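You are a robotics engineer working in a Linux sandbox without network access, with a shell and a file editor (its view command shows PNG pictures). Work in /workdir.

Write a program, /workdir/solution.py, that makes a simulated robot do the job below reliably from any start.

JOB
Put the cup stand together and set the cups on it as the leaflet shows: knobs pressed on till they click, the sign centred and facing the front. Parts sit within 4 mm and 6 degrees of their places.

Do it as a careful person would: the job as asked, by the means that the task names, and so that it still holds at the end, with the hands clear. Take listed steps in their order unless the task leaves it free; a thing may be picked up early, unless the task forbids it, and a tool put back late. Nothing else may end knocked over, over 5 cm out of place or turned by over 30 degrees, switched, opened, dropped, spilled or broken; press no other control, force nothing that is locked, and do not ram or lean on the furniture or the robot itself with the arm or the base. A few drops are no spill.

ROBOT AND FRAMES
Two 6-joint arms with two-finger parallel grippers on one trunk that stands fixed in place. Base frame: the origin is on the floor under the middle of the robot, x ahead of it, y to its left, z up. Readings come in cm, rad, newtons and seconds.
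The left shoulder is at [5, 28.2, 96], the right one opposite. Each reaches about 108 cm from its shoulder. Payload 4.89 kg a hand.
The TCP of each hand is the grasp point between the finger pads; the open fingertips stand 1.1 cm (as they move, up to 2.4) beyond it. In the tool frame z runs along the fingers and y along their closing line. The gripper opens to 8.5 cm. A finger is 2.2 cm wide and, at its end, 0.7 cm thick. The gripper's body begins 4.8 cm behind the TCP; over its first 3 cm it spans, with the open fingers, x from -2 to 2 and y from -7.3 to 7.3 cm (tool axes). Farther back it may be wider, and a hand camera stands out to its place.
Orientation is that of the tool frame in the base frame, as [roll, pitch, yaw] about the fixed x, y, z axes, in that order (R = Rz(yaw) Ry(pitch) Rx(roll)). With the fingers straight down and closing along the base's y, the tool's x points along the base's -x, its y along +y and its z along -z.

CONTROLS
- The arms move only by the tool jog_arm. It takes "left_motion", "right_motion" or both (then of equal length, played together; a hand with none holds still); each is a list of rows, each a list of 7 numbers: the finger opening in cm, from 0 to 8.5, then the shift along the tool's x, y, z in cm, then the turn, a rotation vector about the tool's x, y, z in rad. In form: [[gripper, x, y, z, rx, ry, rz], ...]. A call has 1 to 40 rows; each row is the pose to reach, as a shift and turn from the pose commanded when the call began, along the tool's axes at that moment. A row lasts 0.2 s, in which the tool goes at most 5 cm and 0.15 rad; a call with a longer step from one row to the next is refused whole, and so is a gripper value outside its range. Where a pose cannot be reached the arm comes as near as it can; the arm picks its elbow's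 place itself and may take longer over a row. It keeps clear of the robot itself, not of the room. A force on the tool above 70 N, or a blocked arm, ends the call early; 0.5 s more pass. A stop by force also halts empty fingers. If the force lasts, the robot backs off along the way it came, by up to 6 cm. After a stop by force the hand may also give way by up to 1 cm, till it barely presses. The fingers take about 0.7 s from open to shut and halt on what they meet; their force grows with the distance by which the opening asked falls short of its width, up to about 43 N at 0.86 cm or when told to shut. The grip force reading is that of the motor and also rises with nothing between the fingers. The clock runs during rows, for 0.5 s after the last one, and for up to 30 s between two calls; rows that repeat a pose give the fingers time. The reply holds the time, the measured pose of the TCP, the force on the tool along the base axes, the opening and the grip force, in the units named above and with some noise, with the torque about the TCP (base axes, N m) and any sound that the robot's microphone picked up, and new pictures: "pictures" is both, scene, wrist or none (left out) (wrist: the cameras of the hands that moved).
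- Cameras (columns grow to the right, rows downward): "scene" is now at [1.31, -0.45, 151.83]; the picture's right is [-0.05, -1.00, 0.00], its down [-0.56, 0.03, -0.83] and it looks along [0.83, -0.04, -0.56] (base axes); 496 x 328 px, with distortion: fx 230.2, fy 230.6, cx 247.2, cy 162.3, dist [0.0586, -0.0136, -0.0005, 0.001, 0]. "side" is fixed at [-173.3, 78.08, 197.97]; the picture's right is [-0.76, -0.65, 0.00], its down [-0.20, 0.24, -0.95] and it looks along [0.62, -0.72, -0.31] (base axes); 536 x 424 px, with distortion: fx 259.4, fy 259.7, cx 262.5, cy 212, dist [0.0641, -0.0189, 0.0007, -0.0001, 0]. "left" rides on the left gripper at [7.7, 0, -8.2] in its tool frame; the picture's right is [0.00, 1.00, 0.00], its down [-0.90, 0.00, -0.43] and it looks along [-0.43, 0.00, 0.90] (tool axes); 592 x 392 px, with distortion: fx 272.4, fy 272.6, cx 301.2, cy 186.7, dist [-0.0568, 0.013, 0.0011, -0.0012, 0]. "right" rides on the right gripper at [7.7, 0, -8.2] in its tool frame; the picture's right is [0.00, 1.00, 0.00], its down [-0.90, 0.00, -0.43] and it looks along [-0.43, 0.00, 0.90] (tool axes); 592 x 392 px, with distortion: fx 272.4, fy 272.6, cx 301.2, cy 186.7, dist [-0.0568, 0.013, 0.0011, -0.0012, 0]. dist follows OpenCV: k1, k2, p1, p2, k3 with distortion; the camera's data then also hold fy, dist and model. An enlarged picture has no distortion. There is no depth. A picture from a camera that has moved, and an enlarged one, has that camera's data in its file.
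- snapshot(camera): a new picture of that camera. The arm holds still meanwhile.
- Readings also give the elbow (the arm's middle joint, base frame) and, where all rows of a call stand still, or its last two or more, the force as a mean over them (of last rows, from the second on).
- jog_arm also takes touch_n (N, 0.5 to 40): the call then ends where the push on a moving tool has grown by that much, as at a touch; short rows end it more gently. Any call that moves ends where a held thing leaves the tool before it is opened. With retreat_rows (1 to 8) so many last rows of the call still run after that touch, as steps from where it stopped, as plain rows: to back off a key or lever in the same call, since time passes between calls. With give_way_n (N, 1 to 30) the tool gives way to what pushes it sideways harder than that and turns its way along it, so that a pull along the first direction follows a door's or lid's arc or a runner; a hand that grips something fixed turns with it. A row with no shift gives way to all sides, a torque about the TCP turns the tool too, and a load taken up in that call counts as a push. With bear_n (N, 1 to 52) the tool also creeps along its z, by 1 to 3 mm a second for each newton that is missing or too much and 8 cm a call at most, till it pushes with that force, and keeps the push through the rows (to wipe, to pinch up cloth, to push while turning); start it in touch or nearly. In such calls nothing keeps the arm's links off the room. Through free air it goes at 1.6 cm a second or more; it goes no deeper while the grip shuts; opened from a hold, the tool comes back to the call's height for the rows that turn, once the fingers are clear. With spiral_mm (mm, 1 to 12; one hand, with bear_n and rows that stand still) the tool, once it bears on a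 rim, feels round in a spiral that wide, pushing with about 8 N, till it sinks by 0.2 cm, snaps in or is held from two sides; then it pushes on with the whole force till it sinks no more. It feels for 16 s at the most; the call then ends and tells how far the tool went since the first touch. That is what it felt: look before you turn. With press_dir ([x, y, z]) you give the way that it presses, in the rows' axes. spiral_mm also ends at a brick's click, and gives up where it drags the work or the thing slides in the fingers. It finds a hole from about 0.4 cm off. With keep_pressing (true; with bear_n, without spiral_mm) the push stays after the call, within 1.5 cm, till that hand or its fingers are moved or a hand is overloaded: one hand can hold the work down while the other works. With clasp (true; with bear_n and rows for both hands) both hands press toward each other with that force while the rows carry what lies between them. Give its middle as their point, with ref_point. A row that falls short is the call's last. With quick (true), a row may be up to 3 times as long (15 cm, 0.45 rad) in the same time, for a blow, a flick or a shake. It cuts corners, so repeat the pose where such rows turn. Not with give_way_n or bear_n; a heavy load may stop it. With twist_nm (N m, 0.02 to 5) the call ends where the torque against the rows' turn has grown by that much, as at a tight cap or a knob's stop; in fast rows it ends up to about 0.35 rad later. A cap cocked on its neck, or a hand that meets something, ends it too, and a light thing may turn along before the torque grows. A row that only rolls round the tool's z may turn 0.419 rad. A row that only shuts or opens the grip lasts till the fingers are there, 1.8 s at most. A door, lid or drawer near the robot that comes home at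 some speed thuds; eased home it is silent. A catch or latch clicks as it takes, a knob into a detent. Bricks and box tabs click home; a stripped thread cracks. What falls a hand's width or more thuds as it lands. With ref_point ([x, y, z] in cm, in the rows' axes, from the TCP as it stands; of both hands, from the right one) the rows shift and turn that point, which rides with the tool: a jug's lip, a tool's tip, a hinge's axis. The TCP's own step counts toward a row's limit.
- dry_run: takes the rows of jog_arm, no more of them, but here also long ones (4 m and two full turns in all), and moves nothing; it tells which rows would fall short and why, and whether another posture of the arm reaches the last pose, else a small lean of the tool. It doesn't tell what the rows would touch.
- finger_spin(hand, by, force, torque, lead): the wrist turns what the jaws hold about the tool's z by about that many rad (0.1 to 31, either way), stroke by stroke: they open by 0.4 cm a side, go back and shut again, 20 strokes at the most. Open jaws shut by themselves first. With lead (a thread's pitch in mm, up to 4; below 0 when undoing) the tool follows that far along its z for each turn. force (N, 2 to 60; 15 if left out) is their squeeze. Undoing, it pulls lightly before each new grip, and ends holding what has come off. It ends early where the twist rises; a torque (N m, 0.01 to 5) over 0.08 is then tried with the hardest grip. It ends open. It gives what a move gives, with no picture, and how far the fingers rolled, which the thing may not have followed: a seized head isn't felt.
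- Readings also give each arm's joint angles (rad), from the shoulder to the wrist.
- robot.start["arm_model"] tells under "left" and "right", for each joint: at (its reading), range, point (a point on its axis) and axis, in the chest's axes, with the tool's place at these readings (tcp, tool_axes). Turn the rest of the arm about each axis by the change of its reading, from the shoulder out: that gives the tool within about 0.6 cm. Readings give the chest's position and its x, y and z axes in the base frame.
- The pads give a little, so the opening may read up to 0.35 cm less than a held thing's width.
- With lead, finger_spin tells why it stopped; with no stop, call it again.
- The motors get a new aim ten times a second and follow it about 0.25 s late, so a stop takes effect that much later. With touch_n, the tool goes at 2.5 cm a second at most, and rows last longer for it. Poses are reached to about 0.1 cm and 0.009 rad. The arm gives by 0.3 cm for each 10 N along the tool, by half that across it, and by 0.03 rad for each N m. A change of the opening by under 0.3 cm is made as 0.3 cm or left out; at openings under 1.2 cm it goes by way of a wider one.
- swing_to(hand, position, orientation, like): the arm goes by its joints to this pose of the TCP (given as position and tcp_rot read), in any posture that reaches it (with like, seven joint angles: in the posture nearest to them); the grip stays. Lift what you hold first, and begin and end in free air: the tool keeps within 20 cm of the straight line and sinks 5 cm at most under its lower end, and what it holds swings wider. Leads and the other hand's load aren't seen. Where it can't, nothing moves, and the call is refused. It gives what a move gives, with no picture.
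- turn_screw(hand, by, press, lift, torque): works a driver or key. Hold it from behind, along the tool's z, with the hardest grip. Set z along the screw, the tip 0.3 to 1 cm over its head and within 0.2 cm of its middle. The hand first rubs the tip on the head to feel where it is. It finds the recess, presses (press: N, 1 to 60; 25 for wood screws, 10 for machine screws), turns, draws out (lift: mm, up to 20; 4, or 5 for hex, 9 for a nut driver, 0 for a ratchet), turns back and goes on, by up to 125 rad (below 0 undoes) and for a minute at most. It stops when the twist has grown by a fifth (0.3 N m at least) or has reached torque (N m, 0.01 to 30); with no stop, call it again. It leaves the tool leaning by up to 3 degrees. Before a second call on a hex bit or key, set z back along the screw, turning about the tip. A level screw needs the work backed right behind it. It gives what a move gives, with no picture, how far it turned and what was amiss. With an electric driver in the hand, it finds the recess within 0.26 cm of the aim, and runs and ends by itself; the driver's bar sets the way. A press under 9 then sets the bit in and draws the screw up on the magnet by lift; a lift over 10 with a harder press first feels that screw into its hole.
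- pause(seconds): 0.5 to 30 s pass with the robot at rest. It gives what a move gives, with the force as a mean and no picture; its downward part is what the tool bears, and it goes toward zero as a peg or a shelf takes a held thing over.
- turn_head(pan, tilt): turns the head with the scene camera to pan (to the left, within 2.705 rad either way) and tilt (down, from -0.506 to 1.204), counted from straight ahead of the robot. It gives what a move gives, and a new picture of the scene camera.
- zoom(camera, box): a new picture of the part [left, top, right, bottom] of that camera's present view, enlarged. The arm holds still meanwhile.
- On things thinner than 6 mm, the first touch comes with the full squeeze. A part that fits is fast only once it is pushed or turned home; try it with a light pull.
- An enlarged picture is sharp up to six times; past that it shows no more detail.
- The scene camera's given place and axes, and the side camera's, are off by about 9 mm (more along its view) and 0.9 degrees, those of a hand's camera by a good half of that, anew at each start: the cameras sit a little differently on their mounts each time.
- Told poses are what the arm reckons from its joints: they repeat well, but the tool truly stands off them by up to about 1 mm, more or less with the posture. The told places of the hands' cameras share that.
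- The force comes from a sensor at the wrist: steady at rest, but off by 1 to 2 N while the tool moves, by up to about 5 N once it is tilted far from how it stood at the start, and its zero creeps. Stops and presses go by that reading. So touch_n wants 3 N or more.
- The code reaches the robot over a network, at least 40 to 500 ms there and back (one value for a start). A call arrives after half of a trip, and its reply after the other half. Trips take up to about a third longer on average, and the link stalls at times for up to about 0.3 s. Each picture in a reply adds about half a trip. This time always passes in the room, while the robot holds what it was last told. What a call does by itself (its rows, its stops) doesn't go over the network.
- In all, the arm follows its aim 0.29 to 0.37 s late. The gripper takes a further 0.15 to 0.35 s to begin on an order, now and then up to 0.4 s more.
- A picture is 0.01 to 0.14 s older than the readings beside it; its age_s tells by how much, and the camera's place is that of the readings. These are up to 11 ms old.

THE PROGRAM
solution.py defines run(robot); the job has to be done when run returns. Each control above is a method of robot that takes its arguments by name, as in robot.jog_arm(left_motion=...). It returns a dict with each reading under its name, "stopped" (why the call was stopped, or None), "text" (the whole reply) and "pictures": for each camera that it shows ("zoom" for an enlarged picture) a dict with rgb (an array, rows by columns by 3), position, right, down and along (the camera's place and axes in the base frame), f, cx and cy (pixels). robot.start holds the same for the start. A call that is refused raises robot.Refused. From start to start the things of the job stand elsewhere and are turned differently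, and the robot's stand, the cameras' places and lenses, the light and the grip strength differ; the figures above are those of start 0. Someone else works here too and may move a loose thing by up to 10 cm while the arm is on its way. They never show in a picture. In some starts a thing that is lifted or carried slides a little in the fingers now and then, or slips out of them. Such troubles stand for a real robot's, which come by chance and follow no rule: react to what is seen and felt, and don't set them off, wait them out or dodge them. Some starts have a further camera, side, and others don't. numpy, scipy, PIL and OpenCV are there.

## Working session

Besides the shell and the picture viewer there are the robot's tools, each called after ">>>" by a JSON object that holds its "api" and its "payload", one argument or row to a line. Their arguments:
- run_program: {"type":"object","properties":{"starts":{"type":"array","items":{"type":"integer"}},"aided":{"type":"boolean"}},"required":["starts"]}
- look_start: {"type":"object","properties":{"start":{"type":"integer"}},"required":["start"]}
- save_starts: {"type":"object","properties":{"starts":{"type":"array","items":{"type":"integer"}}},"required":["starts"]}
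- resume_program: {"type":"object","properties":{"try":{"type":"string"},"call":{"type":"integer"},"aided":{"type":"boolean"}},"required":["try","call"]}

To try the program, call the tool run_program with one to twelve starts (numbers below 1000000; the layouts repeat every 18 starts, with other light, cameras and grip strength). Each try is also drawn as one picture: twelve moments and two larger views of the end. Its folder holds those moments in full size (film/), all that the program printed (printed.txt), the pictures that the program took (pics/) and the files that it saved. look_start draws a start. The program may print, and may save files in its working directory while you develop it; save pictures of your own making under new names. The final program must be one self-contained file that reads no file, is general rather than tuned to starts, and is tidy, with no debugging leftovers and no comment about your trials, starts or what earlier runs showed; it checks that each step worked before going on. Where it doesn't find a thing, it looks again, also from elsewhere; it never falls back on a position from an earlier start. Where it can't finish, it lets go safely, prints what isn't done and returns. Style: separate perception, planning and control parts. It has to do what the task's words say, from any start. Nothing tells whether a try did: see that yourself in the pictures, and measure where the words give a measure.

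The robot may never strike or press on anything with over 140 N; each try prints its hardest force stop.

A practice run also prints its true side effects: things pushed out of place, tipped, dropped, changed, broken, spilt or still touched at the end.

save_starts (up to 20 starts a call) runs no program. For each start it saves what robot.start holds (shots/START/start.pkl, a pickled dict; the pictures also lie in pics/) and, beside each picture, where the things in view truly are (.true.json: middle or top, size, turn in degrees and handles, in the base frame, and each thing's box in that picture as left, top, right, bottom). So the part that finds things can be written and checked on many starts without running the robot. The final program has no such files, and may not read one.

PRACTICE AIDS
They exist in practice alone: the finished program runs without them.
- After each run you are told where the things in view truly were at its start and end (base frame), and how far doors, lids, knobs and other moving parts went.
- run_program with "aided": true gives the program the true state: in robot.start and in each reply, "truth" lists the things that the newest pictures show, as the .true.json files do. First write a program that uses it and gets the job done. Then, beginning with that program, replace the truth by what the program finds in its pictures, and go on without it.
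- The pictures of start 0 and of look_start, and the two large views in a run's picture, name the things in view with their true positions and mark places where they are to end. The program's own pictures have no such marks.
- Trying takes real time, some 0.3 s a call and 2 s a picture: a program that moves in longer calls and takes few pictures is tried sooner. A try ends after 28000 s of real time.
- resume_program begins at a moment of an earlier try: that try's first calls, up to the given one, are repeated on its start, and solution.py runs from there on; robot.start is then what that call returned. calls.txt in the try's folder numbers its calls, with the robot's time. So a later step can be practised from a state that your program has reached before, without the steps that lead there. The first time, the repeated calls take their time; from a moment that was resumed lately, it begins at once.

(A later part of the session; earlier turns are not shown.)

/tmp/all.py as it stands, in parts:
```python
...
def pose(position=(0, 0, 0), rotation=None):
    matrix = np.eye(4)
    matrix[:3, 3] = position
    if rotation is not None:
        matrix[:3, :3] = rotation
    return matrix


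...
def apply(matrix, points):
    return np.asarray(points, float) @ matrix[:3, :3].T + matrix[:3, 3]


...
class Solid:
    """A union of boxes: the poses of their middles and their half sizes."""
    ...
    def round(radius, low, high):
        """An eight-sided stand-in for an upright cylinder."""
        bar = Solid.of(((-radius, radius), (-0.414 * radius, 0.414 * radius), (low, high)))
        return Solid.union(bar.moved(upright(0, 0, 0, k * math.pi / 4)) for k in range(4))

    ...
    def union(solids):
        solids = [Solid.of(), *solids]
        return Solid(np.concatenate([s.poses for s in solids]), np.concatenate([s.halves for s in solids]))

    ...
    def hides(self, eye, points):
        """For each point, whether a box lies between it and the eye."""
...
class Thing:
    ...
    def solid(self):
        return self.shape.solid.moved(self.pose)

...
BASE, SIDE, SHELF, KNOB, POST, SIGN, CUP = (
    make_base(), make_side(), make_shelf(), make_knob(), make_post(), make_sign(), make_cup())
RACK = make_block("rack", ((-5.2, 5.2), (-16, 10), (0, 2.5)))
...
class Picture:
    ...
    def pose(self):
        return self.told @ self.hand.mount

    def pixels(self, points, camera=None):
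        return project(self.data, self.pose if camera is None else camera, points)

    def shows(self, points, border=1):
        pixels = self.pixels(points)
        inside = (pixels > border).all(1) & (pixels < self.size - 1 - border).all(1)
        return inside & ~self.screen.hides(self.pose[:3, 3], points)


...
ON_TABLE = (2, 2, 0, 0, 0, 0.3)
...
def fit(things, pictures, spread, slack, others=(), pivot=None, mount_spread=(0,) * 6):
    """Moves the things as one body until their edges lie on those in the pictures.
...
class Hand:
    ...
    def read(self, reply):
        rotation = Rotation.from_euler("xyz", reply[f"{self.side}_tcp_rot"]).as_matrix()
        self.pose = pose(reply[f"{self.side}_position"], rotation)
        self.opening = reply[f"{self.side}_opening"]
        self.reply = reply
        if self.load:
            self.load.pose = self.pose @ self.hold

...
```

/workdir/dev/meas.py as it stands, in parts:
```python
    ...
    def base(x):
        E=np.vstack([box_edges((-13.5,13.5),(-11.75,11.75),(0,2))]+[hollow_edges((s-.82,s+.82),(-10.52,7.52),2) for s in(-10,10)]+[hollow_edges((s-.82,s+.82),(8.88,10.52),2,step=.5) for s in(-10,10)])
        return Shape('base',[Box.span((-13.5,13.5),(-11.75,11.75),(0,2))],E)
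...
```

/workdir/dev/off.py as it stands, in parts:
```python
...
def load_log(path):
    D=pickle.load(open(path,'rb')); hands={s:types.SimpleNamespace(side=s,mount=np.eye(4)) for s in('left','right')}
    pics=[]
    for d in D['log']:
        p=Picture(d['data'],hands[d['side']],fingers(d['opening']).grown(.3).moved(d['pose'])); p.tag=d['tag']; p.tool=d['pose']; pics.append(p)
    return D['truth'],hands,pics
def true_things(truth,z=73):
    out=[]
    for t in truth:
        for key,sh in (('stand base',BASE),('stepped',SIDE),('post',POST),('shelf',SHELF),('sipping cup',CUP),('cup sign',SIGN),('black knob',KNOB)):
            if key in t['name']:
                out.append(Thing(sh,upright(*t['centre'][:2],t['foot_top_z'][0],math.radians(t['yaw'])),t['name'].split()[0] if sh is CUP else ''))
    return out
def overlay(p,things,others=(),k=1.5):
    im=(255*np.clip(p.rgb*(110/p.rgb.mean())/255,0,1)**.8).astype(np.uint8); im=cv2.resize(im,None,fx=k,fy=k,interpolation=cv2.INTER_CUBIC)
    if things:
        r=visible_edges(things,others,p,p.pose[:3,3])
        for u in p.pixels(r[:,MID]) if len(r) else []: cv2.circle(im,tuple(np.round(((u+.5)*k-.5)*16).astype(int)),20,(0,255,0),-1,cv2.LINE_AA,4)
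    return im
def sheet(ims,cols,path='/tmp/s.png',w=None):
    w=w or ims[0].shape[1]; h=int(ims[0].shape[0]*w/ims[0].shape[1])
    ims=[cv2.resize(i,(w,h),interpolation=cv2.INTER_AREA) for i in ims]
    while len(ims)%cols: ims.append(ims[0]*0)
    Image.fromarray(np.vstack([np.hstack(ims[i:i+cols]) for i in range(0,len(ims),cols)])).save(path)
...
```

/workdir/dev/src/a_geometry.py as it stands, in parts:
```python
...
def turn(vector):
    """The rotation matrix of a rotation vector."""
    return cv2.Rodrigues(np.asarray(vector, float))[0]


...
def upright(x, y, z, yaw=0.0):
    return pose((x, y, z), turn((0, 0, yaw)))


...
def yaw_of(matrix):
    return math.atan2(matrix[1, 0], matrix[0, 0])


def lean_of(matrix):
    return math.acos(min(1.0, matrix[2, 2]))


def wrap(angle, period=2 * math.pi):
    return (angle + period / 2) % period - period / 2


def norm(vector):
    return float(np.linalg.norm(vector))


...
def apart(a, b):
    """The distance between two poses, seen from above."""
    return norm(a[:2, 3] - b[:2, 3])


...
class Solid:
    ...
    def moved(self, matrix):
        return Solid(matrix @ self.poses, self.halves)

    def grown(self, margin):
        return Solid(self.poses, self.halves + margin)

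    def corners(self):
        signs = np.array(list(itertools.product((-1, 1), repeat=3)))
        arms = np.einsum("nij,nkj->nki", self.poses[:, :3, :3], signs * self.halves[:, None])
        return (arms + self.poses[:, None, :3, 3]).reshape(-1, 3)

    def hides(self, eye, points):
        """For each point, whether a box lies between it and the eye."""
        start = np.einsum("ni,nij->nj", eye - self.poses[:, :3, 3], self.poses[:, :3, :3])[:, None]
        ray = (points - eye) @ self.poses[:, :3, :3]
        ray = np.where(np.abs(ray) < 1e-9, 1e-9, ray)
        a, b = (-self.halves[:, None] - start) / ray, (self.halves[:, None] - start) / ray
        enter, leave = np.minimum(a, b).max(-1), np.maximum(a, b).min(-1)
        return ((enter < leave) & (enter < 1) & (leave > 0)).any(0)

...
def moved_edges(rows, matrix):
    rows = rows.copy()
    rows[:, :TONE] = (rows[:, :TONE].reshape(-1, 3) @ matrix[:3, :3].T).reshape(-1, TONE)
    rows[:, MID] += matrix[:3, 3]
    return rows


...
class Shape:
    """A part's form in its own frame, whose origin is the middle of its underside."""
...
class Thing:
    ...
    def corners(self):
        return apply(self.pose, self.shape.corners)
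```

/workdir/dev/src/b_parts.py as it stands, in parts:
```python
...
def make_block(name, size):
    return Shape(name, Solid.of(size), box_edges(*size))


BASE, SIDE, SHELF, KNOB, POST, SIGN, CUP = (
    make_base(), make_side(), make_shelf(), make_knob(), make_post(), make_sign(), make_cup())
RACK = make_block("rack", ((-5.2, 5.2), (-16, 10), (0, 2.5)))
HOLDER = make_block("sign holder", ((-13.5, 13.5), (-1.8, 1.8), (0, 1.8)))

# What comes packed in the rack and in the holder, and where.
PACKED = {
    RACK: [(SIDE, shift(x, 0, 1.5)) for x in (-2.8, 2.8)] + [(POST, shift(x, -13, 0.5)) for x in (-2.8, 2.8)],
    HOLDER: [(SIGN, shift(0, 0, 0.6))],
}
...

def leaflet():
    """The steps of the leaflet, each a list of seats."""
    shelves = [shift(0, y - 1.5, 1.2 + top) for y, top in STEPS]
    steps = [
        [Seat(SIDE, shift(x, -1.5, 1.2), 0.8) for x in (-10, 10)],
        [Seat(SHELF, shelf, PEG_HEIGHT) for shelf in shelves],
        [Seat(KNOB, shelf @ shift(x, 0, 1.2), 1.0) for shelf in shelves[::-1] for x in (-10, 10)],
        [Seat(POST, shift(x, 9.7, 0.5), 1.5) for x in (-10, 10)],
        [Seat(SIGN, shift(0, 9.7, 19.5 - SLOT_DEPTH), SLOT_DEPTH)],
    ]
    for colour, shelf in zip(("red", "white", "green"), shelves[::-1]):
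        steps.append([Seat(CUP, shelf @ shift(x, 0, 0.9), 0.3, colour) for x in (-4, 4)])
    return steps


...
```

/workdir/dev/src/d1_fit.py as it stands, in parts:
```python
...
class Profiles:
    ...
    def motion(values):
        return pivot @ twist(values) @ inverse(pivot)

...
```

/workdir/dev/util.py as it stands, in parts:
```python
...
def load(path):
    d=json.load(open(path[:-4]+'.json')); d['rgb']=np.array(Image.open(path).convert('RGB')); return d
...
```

```bash
cd /workdir && cat > dev/t_col.py <<'E'
exec(open('/workdir/dev/off.py').read())
cal=pickle.load(open('/tmp/cal.pkl','rb'))
import collections
S=collections.defaultdict(list)
def feat(c):
    l=np.log(c+4); return np.stack([l.mean(-1),l[...,0]-l[...,1],l[...,1]-l[...,2]],-1)
rng=np.random.default_rng(0)
for path in sorted(glob.glob('/workdir/runs/010*/log.pkl')):
    truth,hands,pics=load_log(path)
    if '102' in path: continue
    for s,h in hands.items(): h.mount=cal[path][s]
    T=true_things(truth); base=[t for t in T if t.shape is BASE][0]
    for p in pics:
        if p.tag!='survey': continue
        def col(P,own=None):
            ok=p.shows(P)&~Solid.union(t.solid() for t in T if t is not own).hides(p.pose[:3,3],P)
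            u=np.round(p.pixels(P[ok])).astype(int); return feat(p.smooth[u[:,1],u[:,0]])
        P=np.c_[rng.uniform(66,105,3000),rng.uniform(-45,45,3000),np.full(3000,73)]
        tb=col(P); ref=np.median(tb,0); S['table'].append(tb-ref)
        def add(n,t,lo,hi): S[n].append(col(apply(t.pose,rng.uniform(lo,hi,(60,3))),t)-ref)
        for t in T:
            if t.shape is BASE: add('base',t,(-8,-10,2),(8,10,2))
            if t.shape is SHELF: add('shelf',t,(-12,-2,1.2),(12,2,1.2))
            if t.shape is KNOB: add('knob',t,(-.4,-.4,.6),(.4,.4,1.6))
            if t.shape is POST: add('post',t,(-.3,-.3,3),(.3,.3,18))
            if t.shape is SIDE: add('side',t,(-.3,-2,2),(.3,8,6))
            if t.shape is SIGN: add('sign',t,(-12,-.25,1.5),(12,-.25,5.3))
            if t.shape is CUP: add(t.colour,t,(-1.5,-1.5,3),(1.5,1.5,3))
        sides=[t for t in T if t.shape is SIDE]; r=Thing(RACK,pose((sides[0].pose[:3,3]+sides[1].pose[:3,3])/2-(0,0,1.5),sides[0].pose[:3,:3]))
        add('rack',r,(-4.8,-15,2.5),(4.8,9,2.5))
        S['leaflet'].append(col(apply(base.pose,rng.uniform((-8,20,8),(8,22,15),(60,3))))-ref)
for k,v in S.items():
    v=np.vstack(v); print(f'{k:8s}',len(v),*(np.percentile(v[:,i],[10,50,90]) for i in range(3)))
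E
python3 dev/t_col.py
```

```text
table    41480 [-0.49  0.    0.17] [-0.01  0.    0.05] [-0.02  0.    0.1 ]
base     1847 [-0.57 -0.45 -0.36] [0.12 0.15 0.19] [0.02 0.05 0.09]
side     3112 [-1.29 -0.82 -0.48] [0.14 0.2  0.26] [0.2  0.28 0.39]
post     2927 [-1.21 -0.9  -0.63] [0.19 0.21 0.26] [0.1  0.14 0.2 ]
shelf    4460 [0.17 0.33 0.43] [0.   0.02 0.04] [0.1  0.12 0.14]
green    2690 [-1.41 -0.93 -0.55] [-0.38 -0.33 -0.26] [-0.01  0.11  0.2 ]
white    2022 [-0.3   0.01  0.28] [-0.15 -0.14 -0.12] [-0.23 -0.22 -0.2 ]
red      2710 [-1.88 -1.38 -0.72] [0.59 1.3  1.67] [-0.26 -0.2  -0.1 ]
sign     1306 [0.17 0.45 0.68] [-0.07 -0.04  0.06] [-0.07 -0.05 -0.01]
knob     1680 [-1.04 -0.76 -0.36] [-0.1  -0.07 -0.03] [-0.18 -0.15 -0.1 ]
rack     595 [-0.77 -0.29  0.09] [0.04 0.05 0.09] [0.11 0.13 0.18]
leaflet  1091 [0.05 0.59 0.78] [-0.12 -0.1   0.  ] [-0.16 -0.14  0.  ]
```

```bash
cd /workdir && cat > /tmp/t.py <<'E'
exec(open('/workdir/dev/off.py').read())
cal=pickle.load(open('/tmp/cal.pkl','rb')); path='/workdir/runs/010_start104/log.pkl'
truth,hands,pics=load_log(path)
for s,h in hands.items(): h.mount=cal[path][s]
S=[p for p in pics if p.tag=='survey']
from scipy.optimize import least_squares
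def tri(obs):
    r=least_squares(lambda X:np.concatenate([S[k].pixels(X[None])[0]-np.array(u)*592/640 for k,u in obs]),[90,-20,80]); return r.x,r.fun
print('chest top corner',tri([(1,(303,290)),(3,(125,295))]))
print('table corner',tri([(1,(333,92)),(3,(157,79))]))
print('table back corner',tri([(1,(328,317)),(3,(236,323))]))
print('leaflet low left',tri([(0,(300,271)),(2,(413,271)),(3,(523,270))]))
print('leaflet low right',tri([(0,(141,271)),(2,(241,277)),(3,(358,275))]))
print('leaflet top left',tri([(0,(300,405)),(2,(431,414))]))
print('leaflet top right',tri([(2,(232,420)),(3,(375,418))]))
print('lid',tri([(0,(401,125)),(2,(561,116))]),tri([(0,(381,239)),(2,(506,237))]))
E
python3 /tmp/t.py
```

```text
chest top corner (array([ 91.48, -50.77,  92.8 ]), array([-0.55,  5.3 ,  0.61, -4.99]))
table corner (array([ 64.78, -45.85,  72.82]), array([ 0.02, -0.15, -0.02,  0.15]))
table back corner (array([134.25, -45.99,  72.63]), array([-0.03,  0.35,  0.04, -0.33]))
leaflet low left (array([110.33,  30.88,  73.2 ]), array([ 0.34, -0.45, -0.74,  0.03,  0.43,  0.41]))
leaflet low right (array([111.65, -11.17,  73.08]), array([-0.32,  1.52,  0.69, -1.48, -0.41,  0.07]))
leaflet top left (array([124.97,  31.52,  99.26]), array([ 0.04,  0.63, -0.06, -0.58]))
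leaflet top right (array([122.1 ,  -9.22, 100.76]), array([ 0.  ,  0.05, -0.  , -0.05]))
lid (array([71.09, 50.32, 72.36]), array([-0.02, -0.14,  0.02,  0.14])) (array([98.44, 49.94, 73.68]), array([ 0.06,  0.49, -0.06, -0.47]))
```

```bash
cd /workdir && cat > /tmp/t.py <<'E'
exec(open('/workdir/dev/off.py').read())
cal=pickle.load(open('/tmp/cal.pkl','rb')); ims=[]
for n,(ex,ey) in (('104',(64.6,-45.9)),('108',(59.5,-50.7))):
  path=f'/workdir/runs/010_start{n}/log.pkl'
  truth,hands,pics=load_log(path)
  for s,h in hands.items(): h.mount=cal[path][s]
  S=[p for p in pics if p.tag=='survey']
  for p in (S[1],S[3]):
    im=overlay(p,[],k=2)
    x0,y0,z0=ex+27,ey-4.5,92
    for a,b in (((x0,y0,z0),(x0,y0-80,z0)),((x0,y0,z0),(x0+45,y0,z0)),((x0,y0,z0),(x0,y0,0)),((x0,y0,0),(x0,y0-80,0))):
        u=p.pixels(np.linspace(a,b,30))*2
        cv2.polylines(im,[np.round(u).astype(np.int32)],False,(255,255,0),1)
    ims.append(im[:,:760])
sheet(ims,2)
E
python3 /tmp/t.py
```

```text
(no output)
```

View /tmp/s.png

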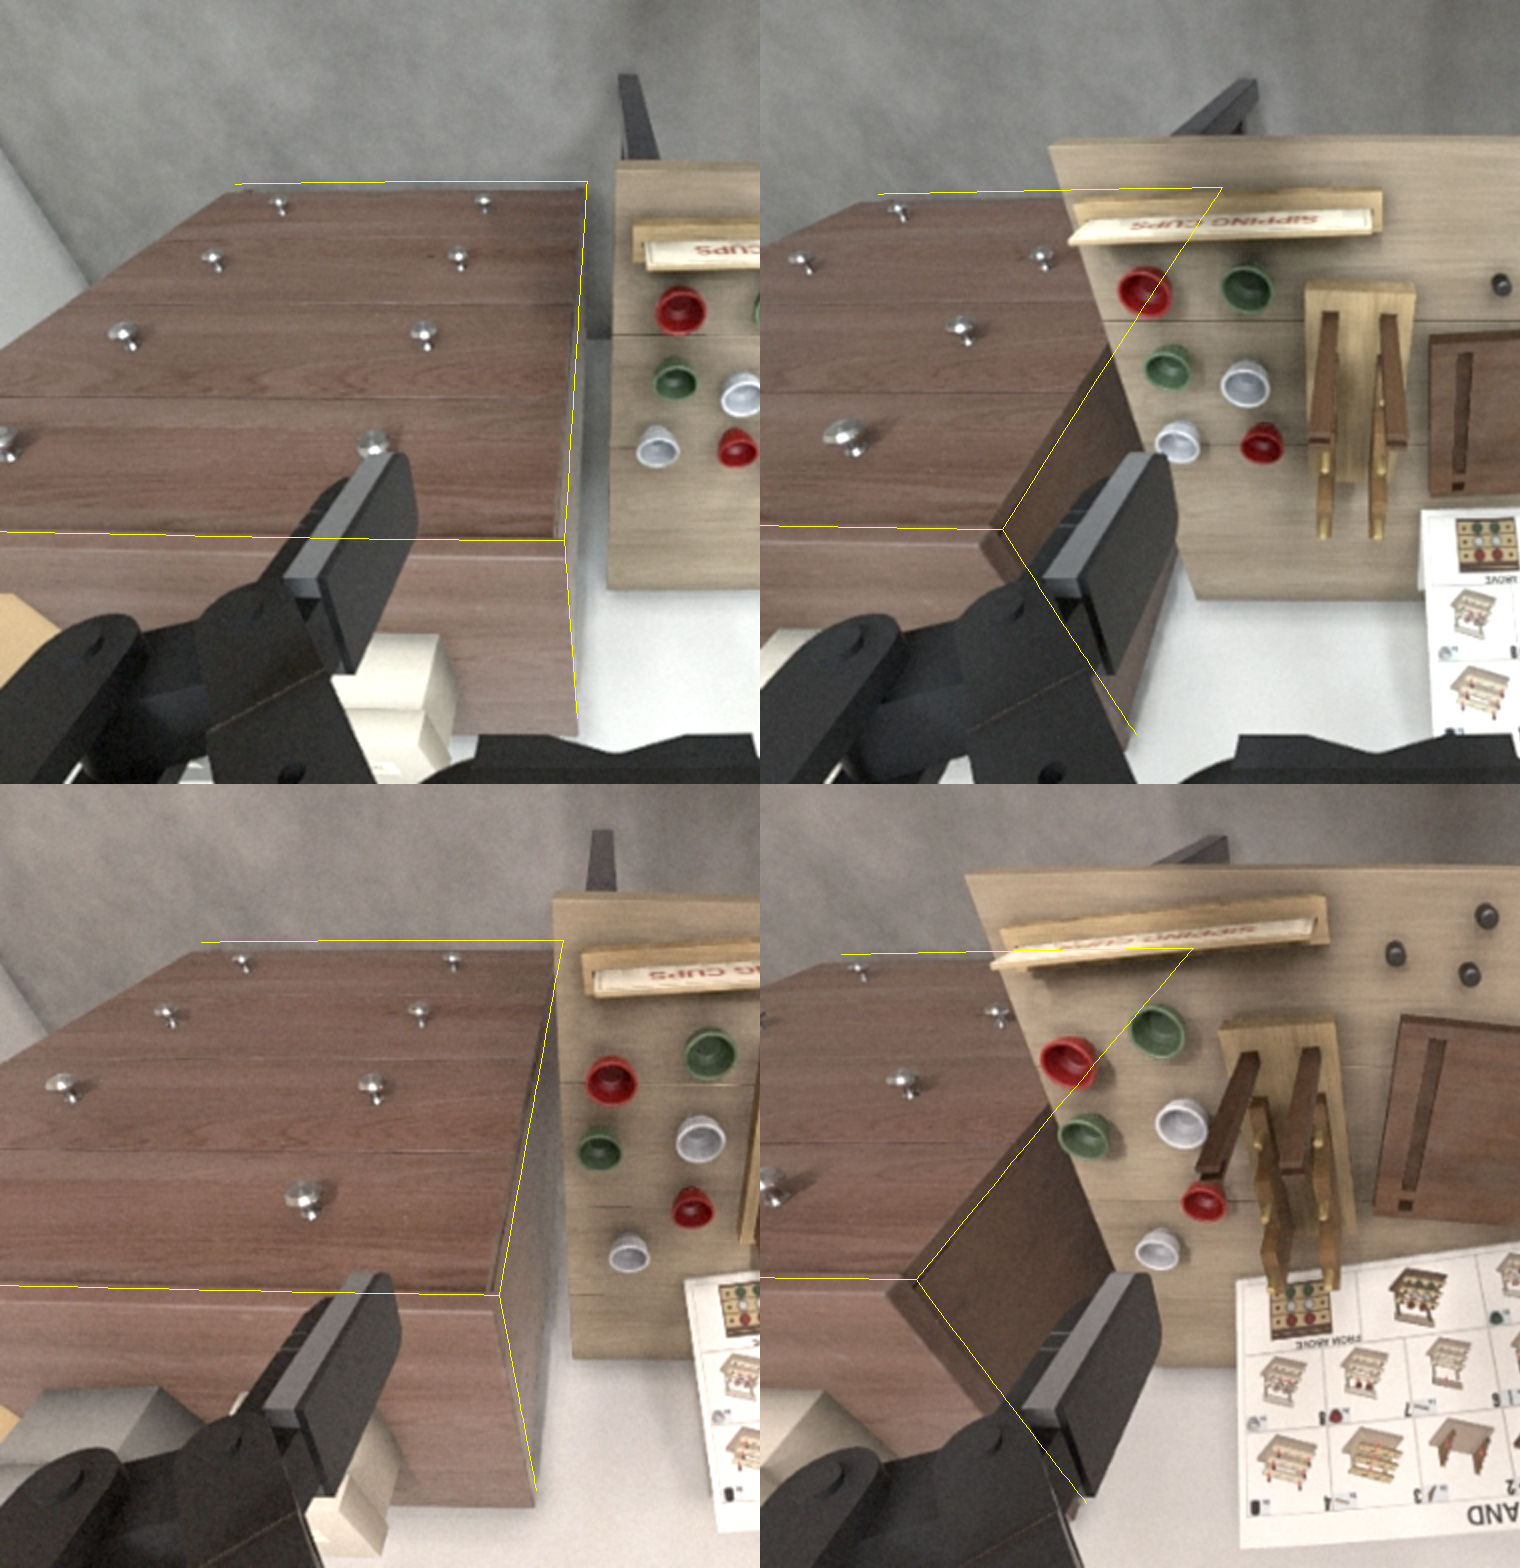

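```bash
cd /workdir && python3 - <<'E'
s=open('dev/src/b_parts.py').read()
s=s.replace('''BASE, SIDE, SHELF, KNOB, POST, SIGN, CUP = (''','''def make_leaflet():
    sheet, lean = make_block("leaflet", ((-21, 21), (0, 0.3), (0, 29.7))), pose(rotation=turn((-0.42, 0, 0)))
    return Shape("leaflet", sheet.solid.moved(lean), moved_edges(sheet.edges, lean))


BASE, SIDE, SHELF, KNOB, POST, SIGN, CUP = (''')
s=s.replace('''(-1.8, 1.8), (0, 1.8)))
''','''(-1.8, 1.8), (0, 1.8)))
LEAFLET = make_leaflet()
''')
s=s.replace("def leaflet():","def leaflet_steps():")
open('dev/src/b_parts.py','w').write(s)
s=open('dev/src/a_geometry.py').read()
s=s.replace('''    def hides(self, eye, points):''','''    def contains(self, points):
        local = (points - self.poses[:, None, :3, 3]) @ self.poses[:, :3, :3]
        return (np.abs(local) <= self.halves[:, None]).all(-1).any(0)

    def hides(self, eye, points):''')
open('dev/src/a_geometry.py','w').write(s)
E
cat > dev/src/d2_search.py <<'E'


# ---- Finding: a part's sections are swept over maps of what the pictures show at each height ----

# Brightness, red over green and green over blue, as logarithms and compared with the table: means and spreads.
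MATERIALS = {
    "table": ((-0.05, 0.0, 0.0), (0.3, 0.022, 0.035)),
    "dark wood": ((-0.65, 0.17, 0.08), (0.35, 0.05, 0.06)),
    "mid wood": ((-0.8, 0.2, 0.28), (0.4, 0.06, 0.08)),
    "light wood": ((0.1, 0.035, 0.13), (0.4, 0.035, 0.035)),
    "cream": ((0.48, -0.03, -0.05), (0.22, 0.045, 0.035)),
    "black": ((-0.8, -0.07, -0.15), (0.35, 0.05, 0.06)),
    "white": ((0.25, -0.13, -0.19), (0.4, 0.04, 0.06)),
    "green": ((-0.9, -0.33, 0.1), (0.45, 0.09, 0.12)),
    "red": ((-1.1, 1.1, -0.18), (0.6, 0.4, 0.15)),
}
MADE_OF = {BASE: ["dark wood"], POST: ["dark wood"], SIDE: ["mid wood"], KNOB: ["black"], LEAFLET: ["white", "cream"],
           SHELF: ["light wood"], RACK: ["light wood"], HOLDER: ["light wood"], SIGN: ["cream", "light wood"]}
CELL = 0.4
GRID = np.stack(np.meshgrid(np.arange(48, 132, CELL), np.arange(-76, 70, CELL), indexing="ij"), -1)
IN_REACH = (np.abs(GRID[..., 0] - 86) < 20) & (np.abs(GRID[..., 1]) < 45)


def tints(picture):
    red, green, blue = np.moveaxis(np.log(cv2.GaussianBlur(picture.rgb, (0, 0), 0.8) + 4), -1, 0)
    return np.dstack([(red + green + blue) / 3, red - green, green - blue])


def from_above(picture, image, height):
    """The image as it lies on a level plane, and where the picture shows that plane."""
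    points = np.dstack([GRID, np.full(GRID.shape[:2], height)])
    pixels = picture.pixels(points.reshape(-1, 3)).reshape(GRID.shape).astype(np.float32)
    sparse = points[2::5, 2::5]
    shown = picture.shows(sparse.reshape(-1, 3), border=6).reshape(sparse.shape[:2]).astype(np.uint8)
    shown = cv2.resize(shown, GRID.shape[1::-1], interpolation=cv2.INTER_NEAREST)
    return cv2.remap(image, pixels, None, cv2.INTER_LINEAR), shown > 0


def table_height(pictures):
    """The height of the plane on which the pictures agree best."""
    greys = [tints(picture)[..., 0] for picture in pictures]

    def agreement(height):
        details = []
        for picture, grey in zip(pictures, greys):
            flat, shown = from_above(picture, grey, height)
            detail = cv2.GaussianBlur(flat, (0, 0), 1.5) - cv2.GaussianBlur(flat, (0, 0), 6)
            details.append(np.clip(detail, -0.1, 0.1) * (shown & IN_REACH))
        return sum((a * b).sum() for a, b in itertools.combinations(details, 2))

    rough = max(np.arange(56, 96, 2.0), key=agreement)
    return float(max(rough + np.arange(-1.5, 1.6, 0.5), key=agreement))


def table_tint(pictures, height):
    flats = [from_above(picture, tints(picture), height) for picture in pictures]
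    return np.median(np.vstack([flat[shown & IN_REACH] for flat, shown in flats]), 0)


def materials(picture):
    """For each material, how likely each pixel shows it."""
    tint = tints(picture) - picture.hand.table_tint
    odds = {name: (1 + (((tint - mean) / spread) ** 2).sum(2) / 8) ** -5.5 / np.prod(spread) ** 0.5
            for name, (mean, spread) in MATERIALS.items()}
    total = sum(odds.values()) + 1e-3
    return {name: (chance / total).astype(np.float32) for name, chance in odds.items()}


def made_of(thing):
    return (thing.colour,) if thing.colour else tuple(MADE_OF[thing.shape])


class Survey:
    """A set of pictures of the table, in which things are looked for."""

    def __init__(self, pictures, height):
        self.pictures, self.height = pictures, height
        self.chances = [materials(picture) for picture in pictures]
        self.layers = {}

    def layer(self, names, level):
        """How much of these materials the pictures show over each cell, so far above the table."""
        if (names, level) not in self.layers:
            flats = [from_above(picture, sum(chance[name] for name in names), self.height + level)
                     for picture, chance in zip(self.pictures, self.chances)]
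            count = sum(shown.astype(np.float32) for _, shown in flats)
            self.layers[names, level] = sum(flat * shown for flat, shown in flats) / np.maximum(count, 1)
        return self.layers[names, level]

    def table_outline(self):
        top = (self.layer(("table", "light wood"), 0.0) > 0.55).astype(np.uint8)
        top = cv2.morphologyEx(top, cv2.MORPH_CLOSE, np.ones((3, 3)))
        top = cv2.morphologyEx(top, cv2.MORPH_OPEN, np.ones((5, 5)))
        patches = cv2.findContours(top, cv2.RETR_EXTERNAL, cv2.CHAIN_APPROX_SIMPLE)[0]
        cells = max(patches, key=cv2.contourArea)[:, 0]
        return cv2.boxPoints(cv2.minAreaRect(GRID[cells[:, 1], cells[:, 0]].astype(np.float32)))

    def candidates(self, group, allowed, count):
        """The likeliest places, as scores and poses, of a group of things that rests at the origin."""
        radius = max(np.linalg.norm(thing.corners()[:, :2], axis=1).max() for thing in group)
        kernels = section_kernels(group, radius)
        best, best_yaw = np.full(GRID.shape[:2], -1.0, np.float32), np.zeros(GRID.shape[:2])
        is_round = group[0].shape.symmetry > 2 and lean_of(group[0].pose) < 0.1
        for yaw in [0.0] if is_round else np.arange(0, 2 * math.pi, np.clip(1 / radius, 0.07, 0.4)):
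            score = 0
            for key, kernel in kernels.items():
                middle = (len(kernel) - 1) / 2
                spin = cv2.getRotationMatrix2D((middle, middle), math.degrees(yaw), 1)
                score += cv2.filter2D(self.layer(*key), -1, cv2.warpAffine(kernel, spin, kernel.shape)) / len(kernels)
            best_yaw[score > best] = yaw
            best = np.maximum(best, score)
        best[~allowed] = -1
        found = []
        for _ in range(count):
            cell = np.unravel_index(best.argmax(), best.shape)
            found.append((float(best[cell]), upright(*GRID[cell], self.height, best_yaw[cell])))
            footprint = group[0].shape.solid.grown(1.0).moved(found[-1][1] @ group[0].pose)
            level = np.full(best.size, footprint.poses[0, 2, 3])
            best[footprint.contains(np.column_stack([GRID.reshape(-1, 2), level])).reshape(best.shape)] = -1
        return found


def section_kernels(group, radius):
    """For each material and level, a filter that likes it inside the things and dislikes it around them."""
    span = np.arange(-math.ceil(radius / CELL) - 4, math.ceil(radius / CELL) + 5) * CELL
    cells = np.stack(np.meshgrid(span, span, indexing="ij"), -1).reshape(-1, 2)
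    sections = {}
    for thing in group:
        heights = thing.corners()[:, 2]
        for level in np.arange(heights.max() - 0.3, heights.min(), -4.0):
            inside = thing.solid().grown(0.1).contains(np.column_stack([cells, np.full(len(cells), level)]))
            key = made_of(thing), round(level * 5) / 5
            sections[key] = sections.get(key, False) | inside.reshape(len(span), -1)
    kernels = {}
    for key, inside in sections.items():
        around = (cv2.dilate(inside.astype(np.uint8), cv2.getStructuringElement(cv2.MORPH_ELLIPSE, (7, 7))) > 0) & ~inside
        kernels[key] = (inside / inside.sum() - 0.7 * around / around.sum()).astype(np.float32)
    return kernels


def face_shows(picture, thing, points, names):
    """How much of these materials the picture shows at the thing's points; None if it shows too few of them."""
    points = apply(thing.pose, points)
    points = points[picture.shows(points) & ~thing.shape.screen.moved(thing.pose).hides(picture.pose[:3, 3], points)]
    if len(points) < 10:
        return None
    column, row = np.round(picture.pixels(points)).astype(int).T
    chance = materials(picture)
    return float(sum(chance[name][row, column] for name in names).mean())
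E
cat > dev/t_search.py <<'E'
exec(open('/workdir/dev/off.py').read())
cal=pickle.load(open('/tmp/cal.pkl','rb')); ims=[]
for path in sorted(glob.glob('/workdir/runs/010*/log.pkl'))[:int(sys.argv[1])]:
    truth,hands,pics=load_log(path); T=true_things(truth); t0=time.time()
    S=[p for p in pics if p.tag=='survey']
    z=table_height(S)
    for s,h in hands.items():
        h.table_tint=table_tint([p for p in S if p.hand is h],z)
    sv=Survey(S,z); out=sv.table_outline()
    allowed=np.zeros(GRID.shape[:2],np.uint8); cv2.fillConvexPoly(allowed,np.round((out-GRID[0,0])/CELL).astype(np.int32)[:,::-1],1); allowed=allowed>0
    c=sv.candidates([Thing(BASE,np.eye(4))],allowed,2); b=[t for t in T if t.shape is BASE][0]
    print(path[-11:-8],'z',z,'table',out.round(0).astype(int).tolist(),'base',[(round(s,2),round(apart(P,b.pose),1)) for s,P in c],round(math.degrees(wrap(yaw_of(c[0][1])-yaw_of(b.pose),math.pi))),round(time.time()-t0,1))
    if '102' not in path:
        for s,h in hands.items(): h.mount=cal[path][s]
    sv=Survey(S,73.); found=[]; line=''
    for shape,col,n in ((RACK,'',1),(HOLDER,'',1),(LEAFLET,'',1),(SHELF,'',3),(KNOB,'',6),(CUP,'red',2),(CUP,'white',2),(CUP,'green',2)):
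        g=[Thing(shape,np.eye(4),col)]+[Thing(s,P) for s,P in PACKED.get(shape,[])]
        c=sv.candidates(g,allowed,n+1); line+=f' {col or shape.name[:5]}:'
        for k,(sc,P) in enumerate(c):
            th=[Thing(t.shape,P@t.pose,col) for t in g]
            f=fit(th,S,ON_TABLE,1.0,others=found)
            for t in th: t.pose=f.motion@t.pose
            e=min([apart(th[-1].pose,t.pose) for t in T if t.shape is th[-1].shape] or [0])
            if k>=n-1 or (e>.3 and shape is not KNOB): line+=f' {"|" if k==n else ""}{sc*100:.0f}/{f.support*100:.0f}'+(f'/{e:.1f}' if k<n and shape is not KNOB else '')
            if k<n: found+=th
    print('   ',line,round(time.time()-t0,1))
    ims.append(overlay(S[3],found))
sheet(ims[:4],2)
E
python3 dev/t_search.py 9
```

```text
100 z 76.0 table [[67, 6], [98, 6], [98, 39], [67, 39]] base [(0.3, 13.9), (0.27, 47.4)] 3 2.1
     rack: 20/30/68.5 |18/29 sign : 36/50/53.2 |35/44 leafl: 28/44/0.0 |28/0 shelf: 70/65/0.0 |34/22 knob: 2/94 |2/0 red: 1/38/80.1 1/48/45.9 |0/43 white: 0/55/76.9 0/48/76.1 |0/45 green: 0/48/70.5 0/47/51.8 |0/45 12.8
101 z 74.0 table [[55, 38], [72, 3], [125, 27], [108, 62]] base [(0.48, 51.0), (0.4, 8.8)] 3 1.9
     rack: 20/26/66.4 |19/29 sign : 39/52/75.4 |37/60 leafl: 27/60/0.0 |27/58 shelf: 71/77/0.1 |32/23 knob: 3/35 |3/6 red: 1/41/44.4 1/47/44.7 |1/53 white: 54/18/74.4 51/51/95.5 |47/27 green: 0/50/59.2 0/44/52.4 |0/29 12.7
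102 z 73.0 table [[64, 0], [123, -3], [127, 67], [67, 71]] base [(0.65, 56.0), (0.31, 12.1)] 81 1.9
     rack: 20/31/69.6 |19/25 sign : 37/53/113.8 |32/49 leafl: 30/44/0.0 |30/46 shelf: 53/39/39.8 48/77/0.7 37/62/0.7 |37/33 knob: 24/49 |22/30 red: 77/41/112.8 14/29/114.6 |5/40 white: 53/53/115.8 50/45/109.6 |50/58 green: 17/69/113.6 5/51/59.0 |5/54 12.7
103 z 74.0 table [[63, 43], [71, 10], [113, 20], [105, 53]] base [(0.42, 48.9), (0.2, 51.3)] -87 1.9
     rack: 21/32/68.4 |21/35 sign : 39/55/74.7 |36/53 leafl: 28/43/0.0 |28/21 shelf: 75/56/0.4 72/78/0.1 |37/23 knob: 3/0 |2/0 red: 1/50/81.4 1/48/86.7 |1/32 white: 12/37/79.9 2/44/52.3 |1/56 green: 0/45/46.6 0/56/51.2 |0/51 12.7
104 z 74.5 table [[69, 14], [108, 14], [108, 48], [69, 48]] base [(0.31, 12.2), (0.26, 47.8)] -1 1.9
     rack: 21/33/66.9 |18/36 sign : 37/55/74.9 |36/47 leafl: 29/55/0.0 |29/46 shelf: 75/100/0.1 |36/31 knob: 3/24 |3/49 red: 1/44/45.1 1/46/45.6 |1/41 white: 48/69/58.4 41/56/54.3 |41/47 green: 0/48/44.1 0/63/45.1 |0/49 12.6
105 z 75.0 table [[63, 5], [123, 4], [124, 69], [64, 70]] base [(0.64, 55.0), (0.27, 13.9)] -89 1.9
     rack: 20/29/69.4 |19/30 sign : 37/55/77.1 |37/48 leafl: 28/38/0.0 |28/34 shelf: 75/74/0.0 |40/35 knob: 22/66 |21/42 red: 18/55/109.9 4/45/102.7 |4/55 white: 56/50/110.4 55/59/112.1 |53/60 green: 5/60/47.7 2/0/51.1 |2/49 12.3
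106 z 74.5 table [[71, 6], [100, 6], [100, 39], [71, 39]] base [(0.27, 48.3), (0.23, 14.4)] 79 1.9
     rack: 20/37/68.6 |19/30 sign : 32/63/54.0 |32/56 leafl: 28/51/0.0 |28/54 shelf: 60/68/0.1 |31/25 knob: 3/44 |3/0 red: 1/55/46.2 1/47/78.8 |1/58 white: 1/48/47.3 1/52/76.1 |1/41 green: 0/61/47.1 0/43/46.5 |0/47 12.8
107 z 75.5 table [[55, 36], [74, -2], [143, 33], [123, 71]] base [(0.55, 5.2), (0.48, 50.5)] 88 1.9
     rack: 20/22/67.7 |20/19 sign : 37/60/74.5 |36/53 leafl: 30/58/0.0 |30/36 shelf: 65/75/0.1 |31/21 knob: 8/29 |7/5 red: 1/29/41.9 1/39/45.5 |1/42 white: 50/55/101.8 49/50/99.0 |46/78 green: 1/53/107.4 0/51/106.6 |0/43 12.5
108 z 74.5 table [[59, 8], [127, 8], [127, 70], [59, 70]] base [(0.67, 54.6), (0.37, 10.5)] -84 1.8
     rack: 22/22/69.1 |21/29 sign : 38/48/71.9 |37/47 leafl: 27/45/0.0 |27/44 shelf: 63/76/0.0 |37/20 knob: 24/47 |24/47 red: 4/37/104.0 4/59/108.9 |2/41 white: 50/48/102.6 49/46/99.3 |47/47 green: 1/66/108.6 0/66/111.1 |0/63 12.5
```

View /tmp/s.png

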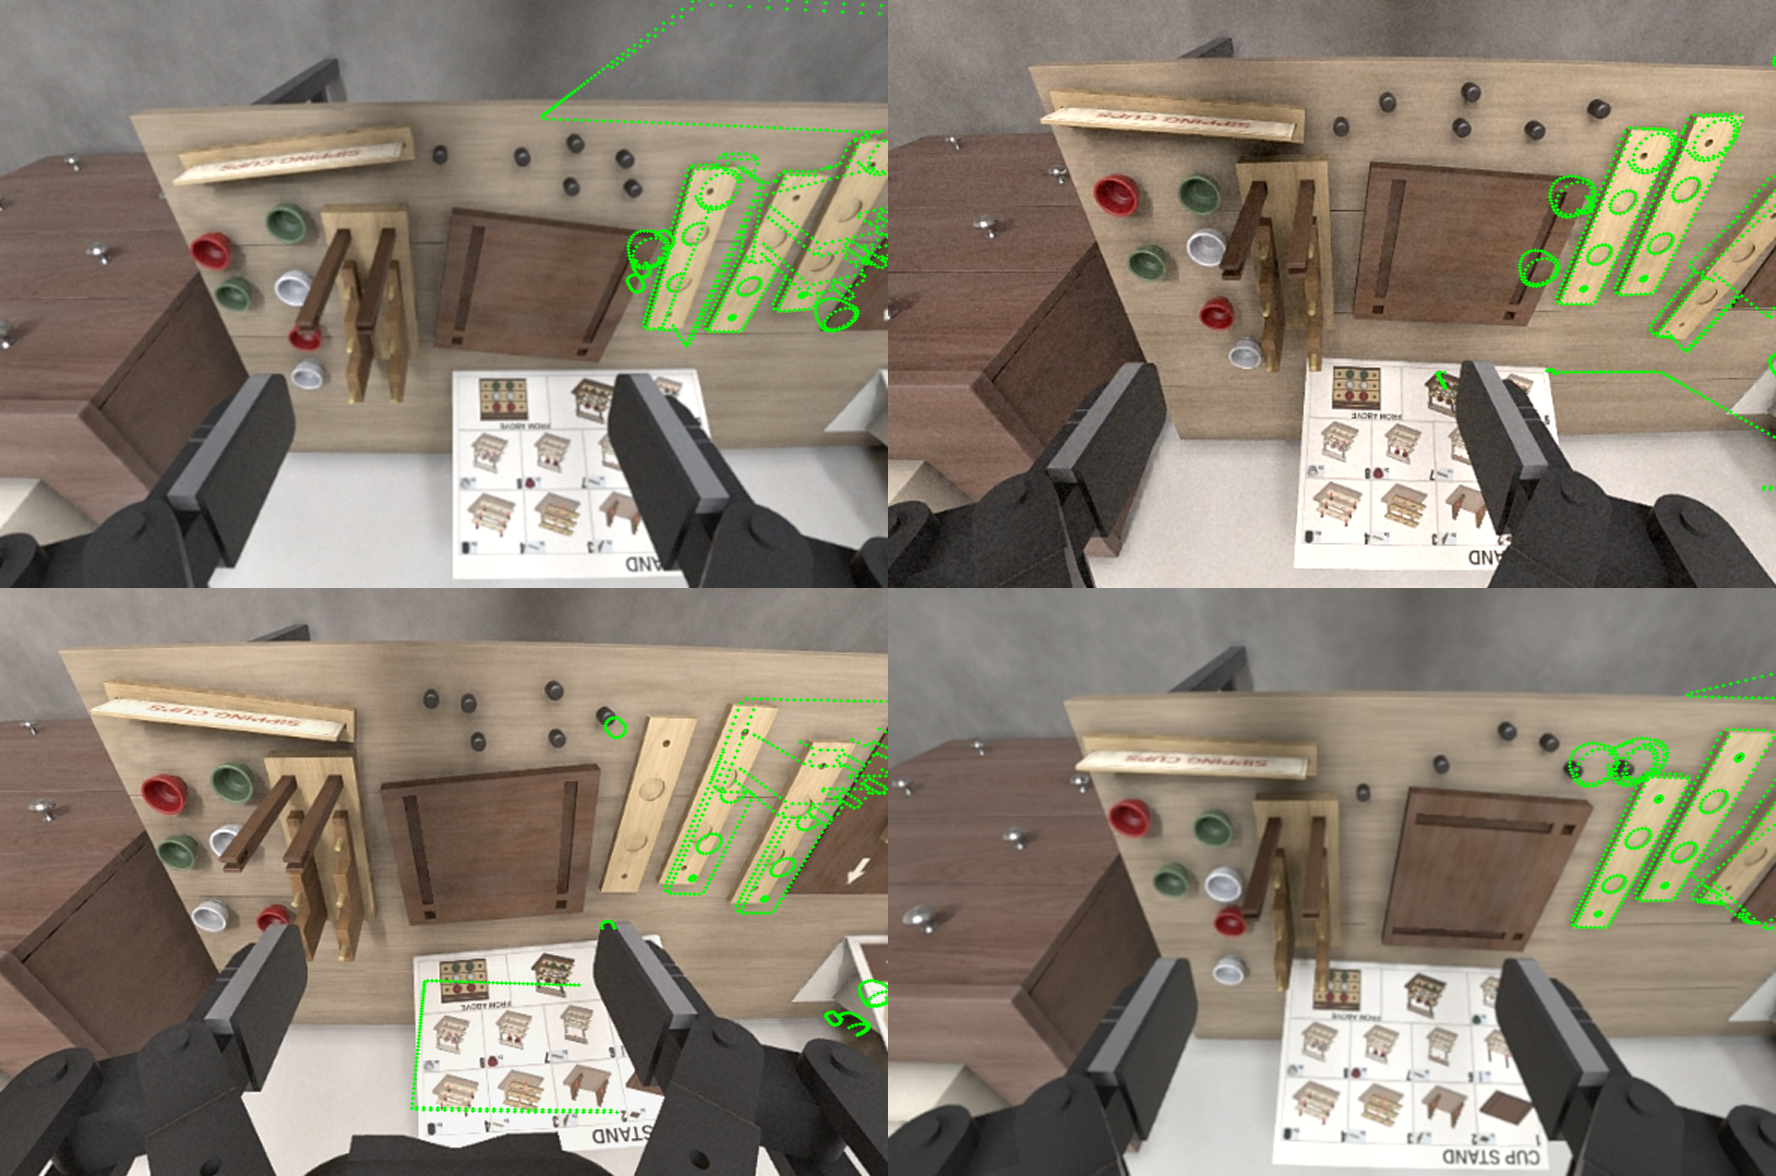

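```bash
cd /workdir && cat > /tmp/t.py <<'E'
exec(open('/workdir/dev/off.py').read())
ims=[]
COL={"table":(120,110,90),"dark wood":(130,40,20),"mid wood":(255,130,0),"light wood":(255,255,0),"cream":(0,255,255),"black":(0,0,255),"white":(255,255,255),"green":(0,255,0),"red":(255,0,0)}
for n in ('100','103','106'):
    truth,hands,pics=load_log(f'/workdir/runs/010_start{n}/log.pkl')
    S=[p for p in pics if p.tag=='survey']
    for s,h in hands.items(): h.table_tint=table_tint([p for p in S if p.hand is h],73.)
    for p in (S[2],S[3]):
        m=materials(p); ims.append(sum(m[k][...,None]*np.array(c) for k,c in COL.items()).astype(np.uint8))
    sv=Survey(S,73.); L=sum(sv.layer((k,),0.)[...,None]*np.array(c) for k,c in COL.items()).astype(np.uint8)
    ims.append(cv2.resize(L,(592,392)))
sheet(ims,3)
E
python3 /tmp/t.py
```

```text
(no output)
```

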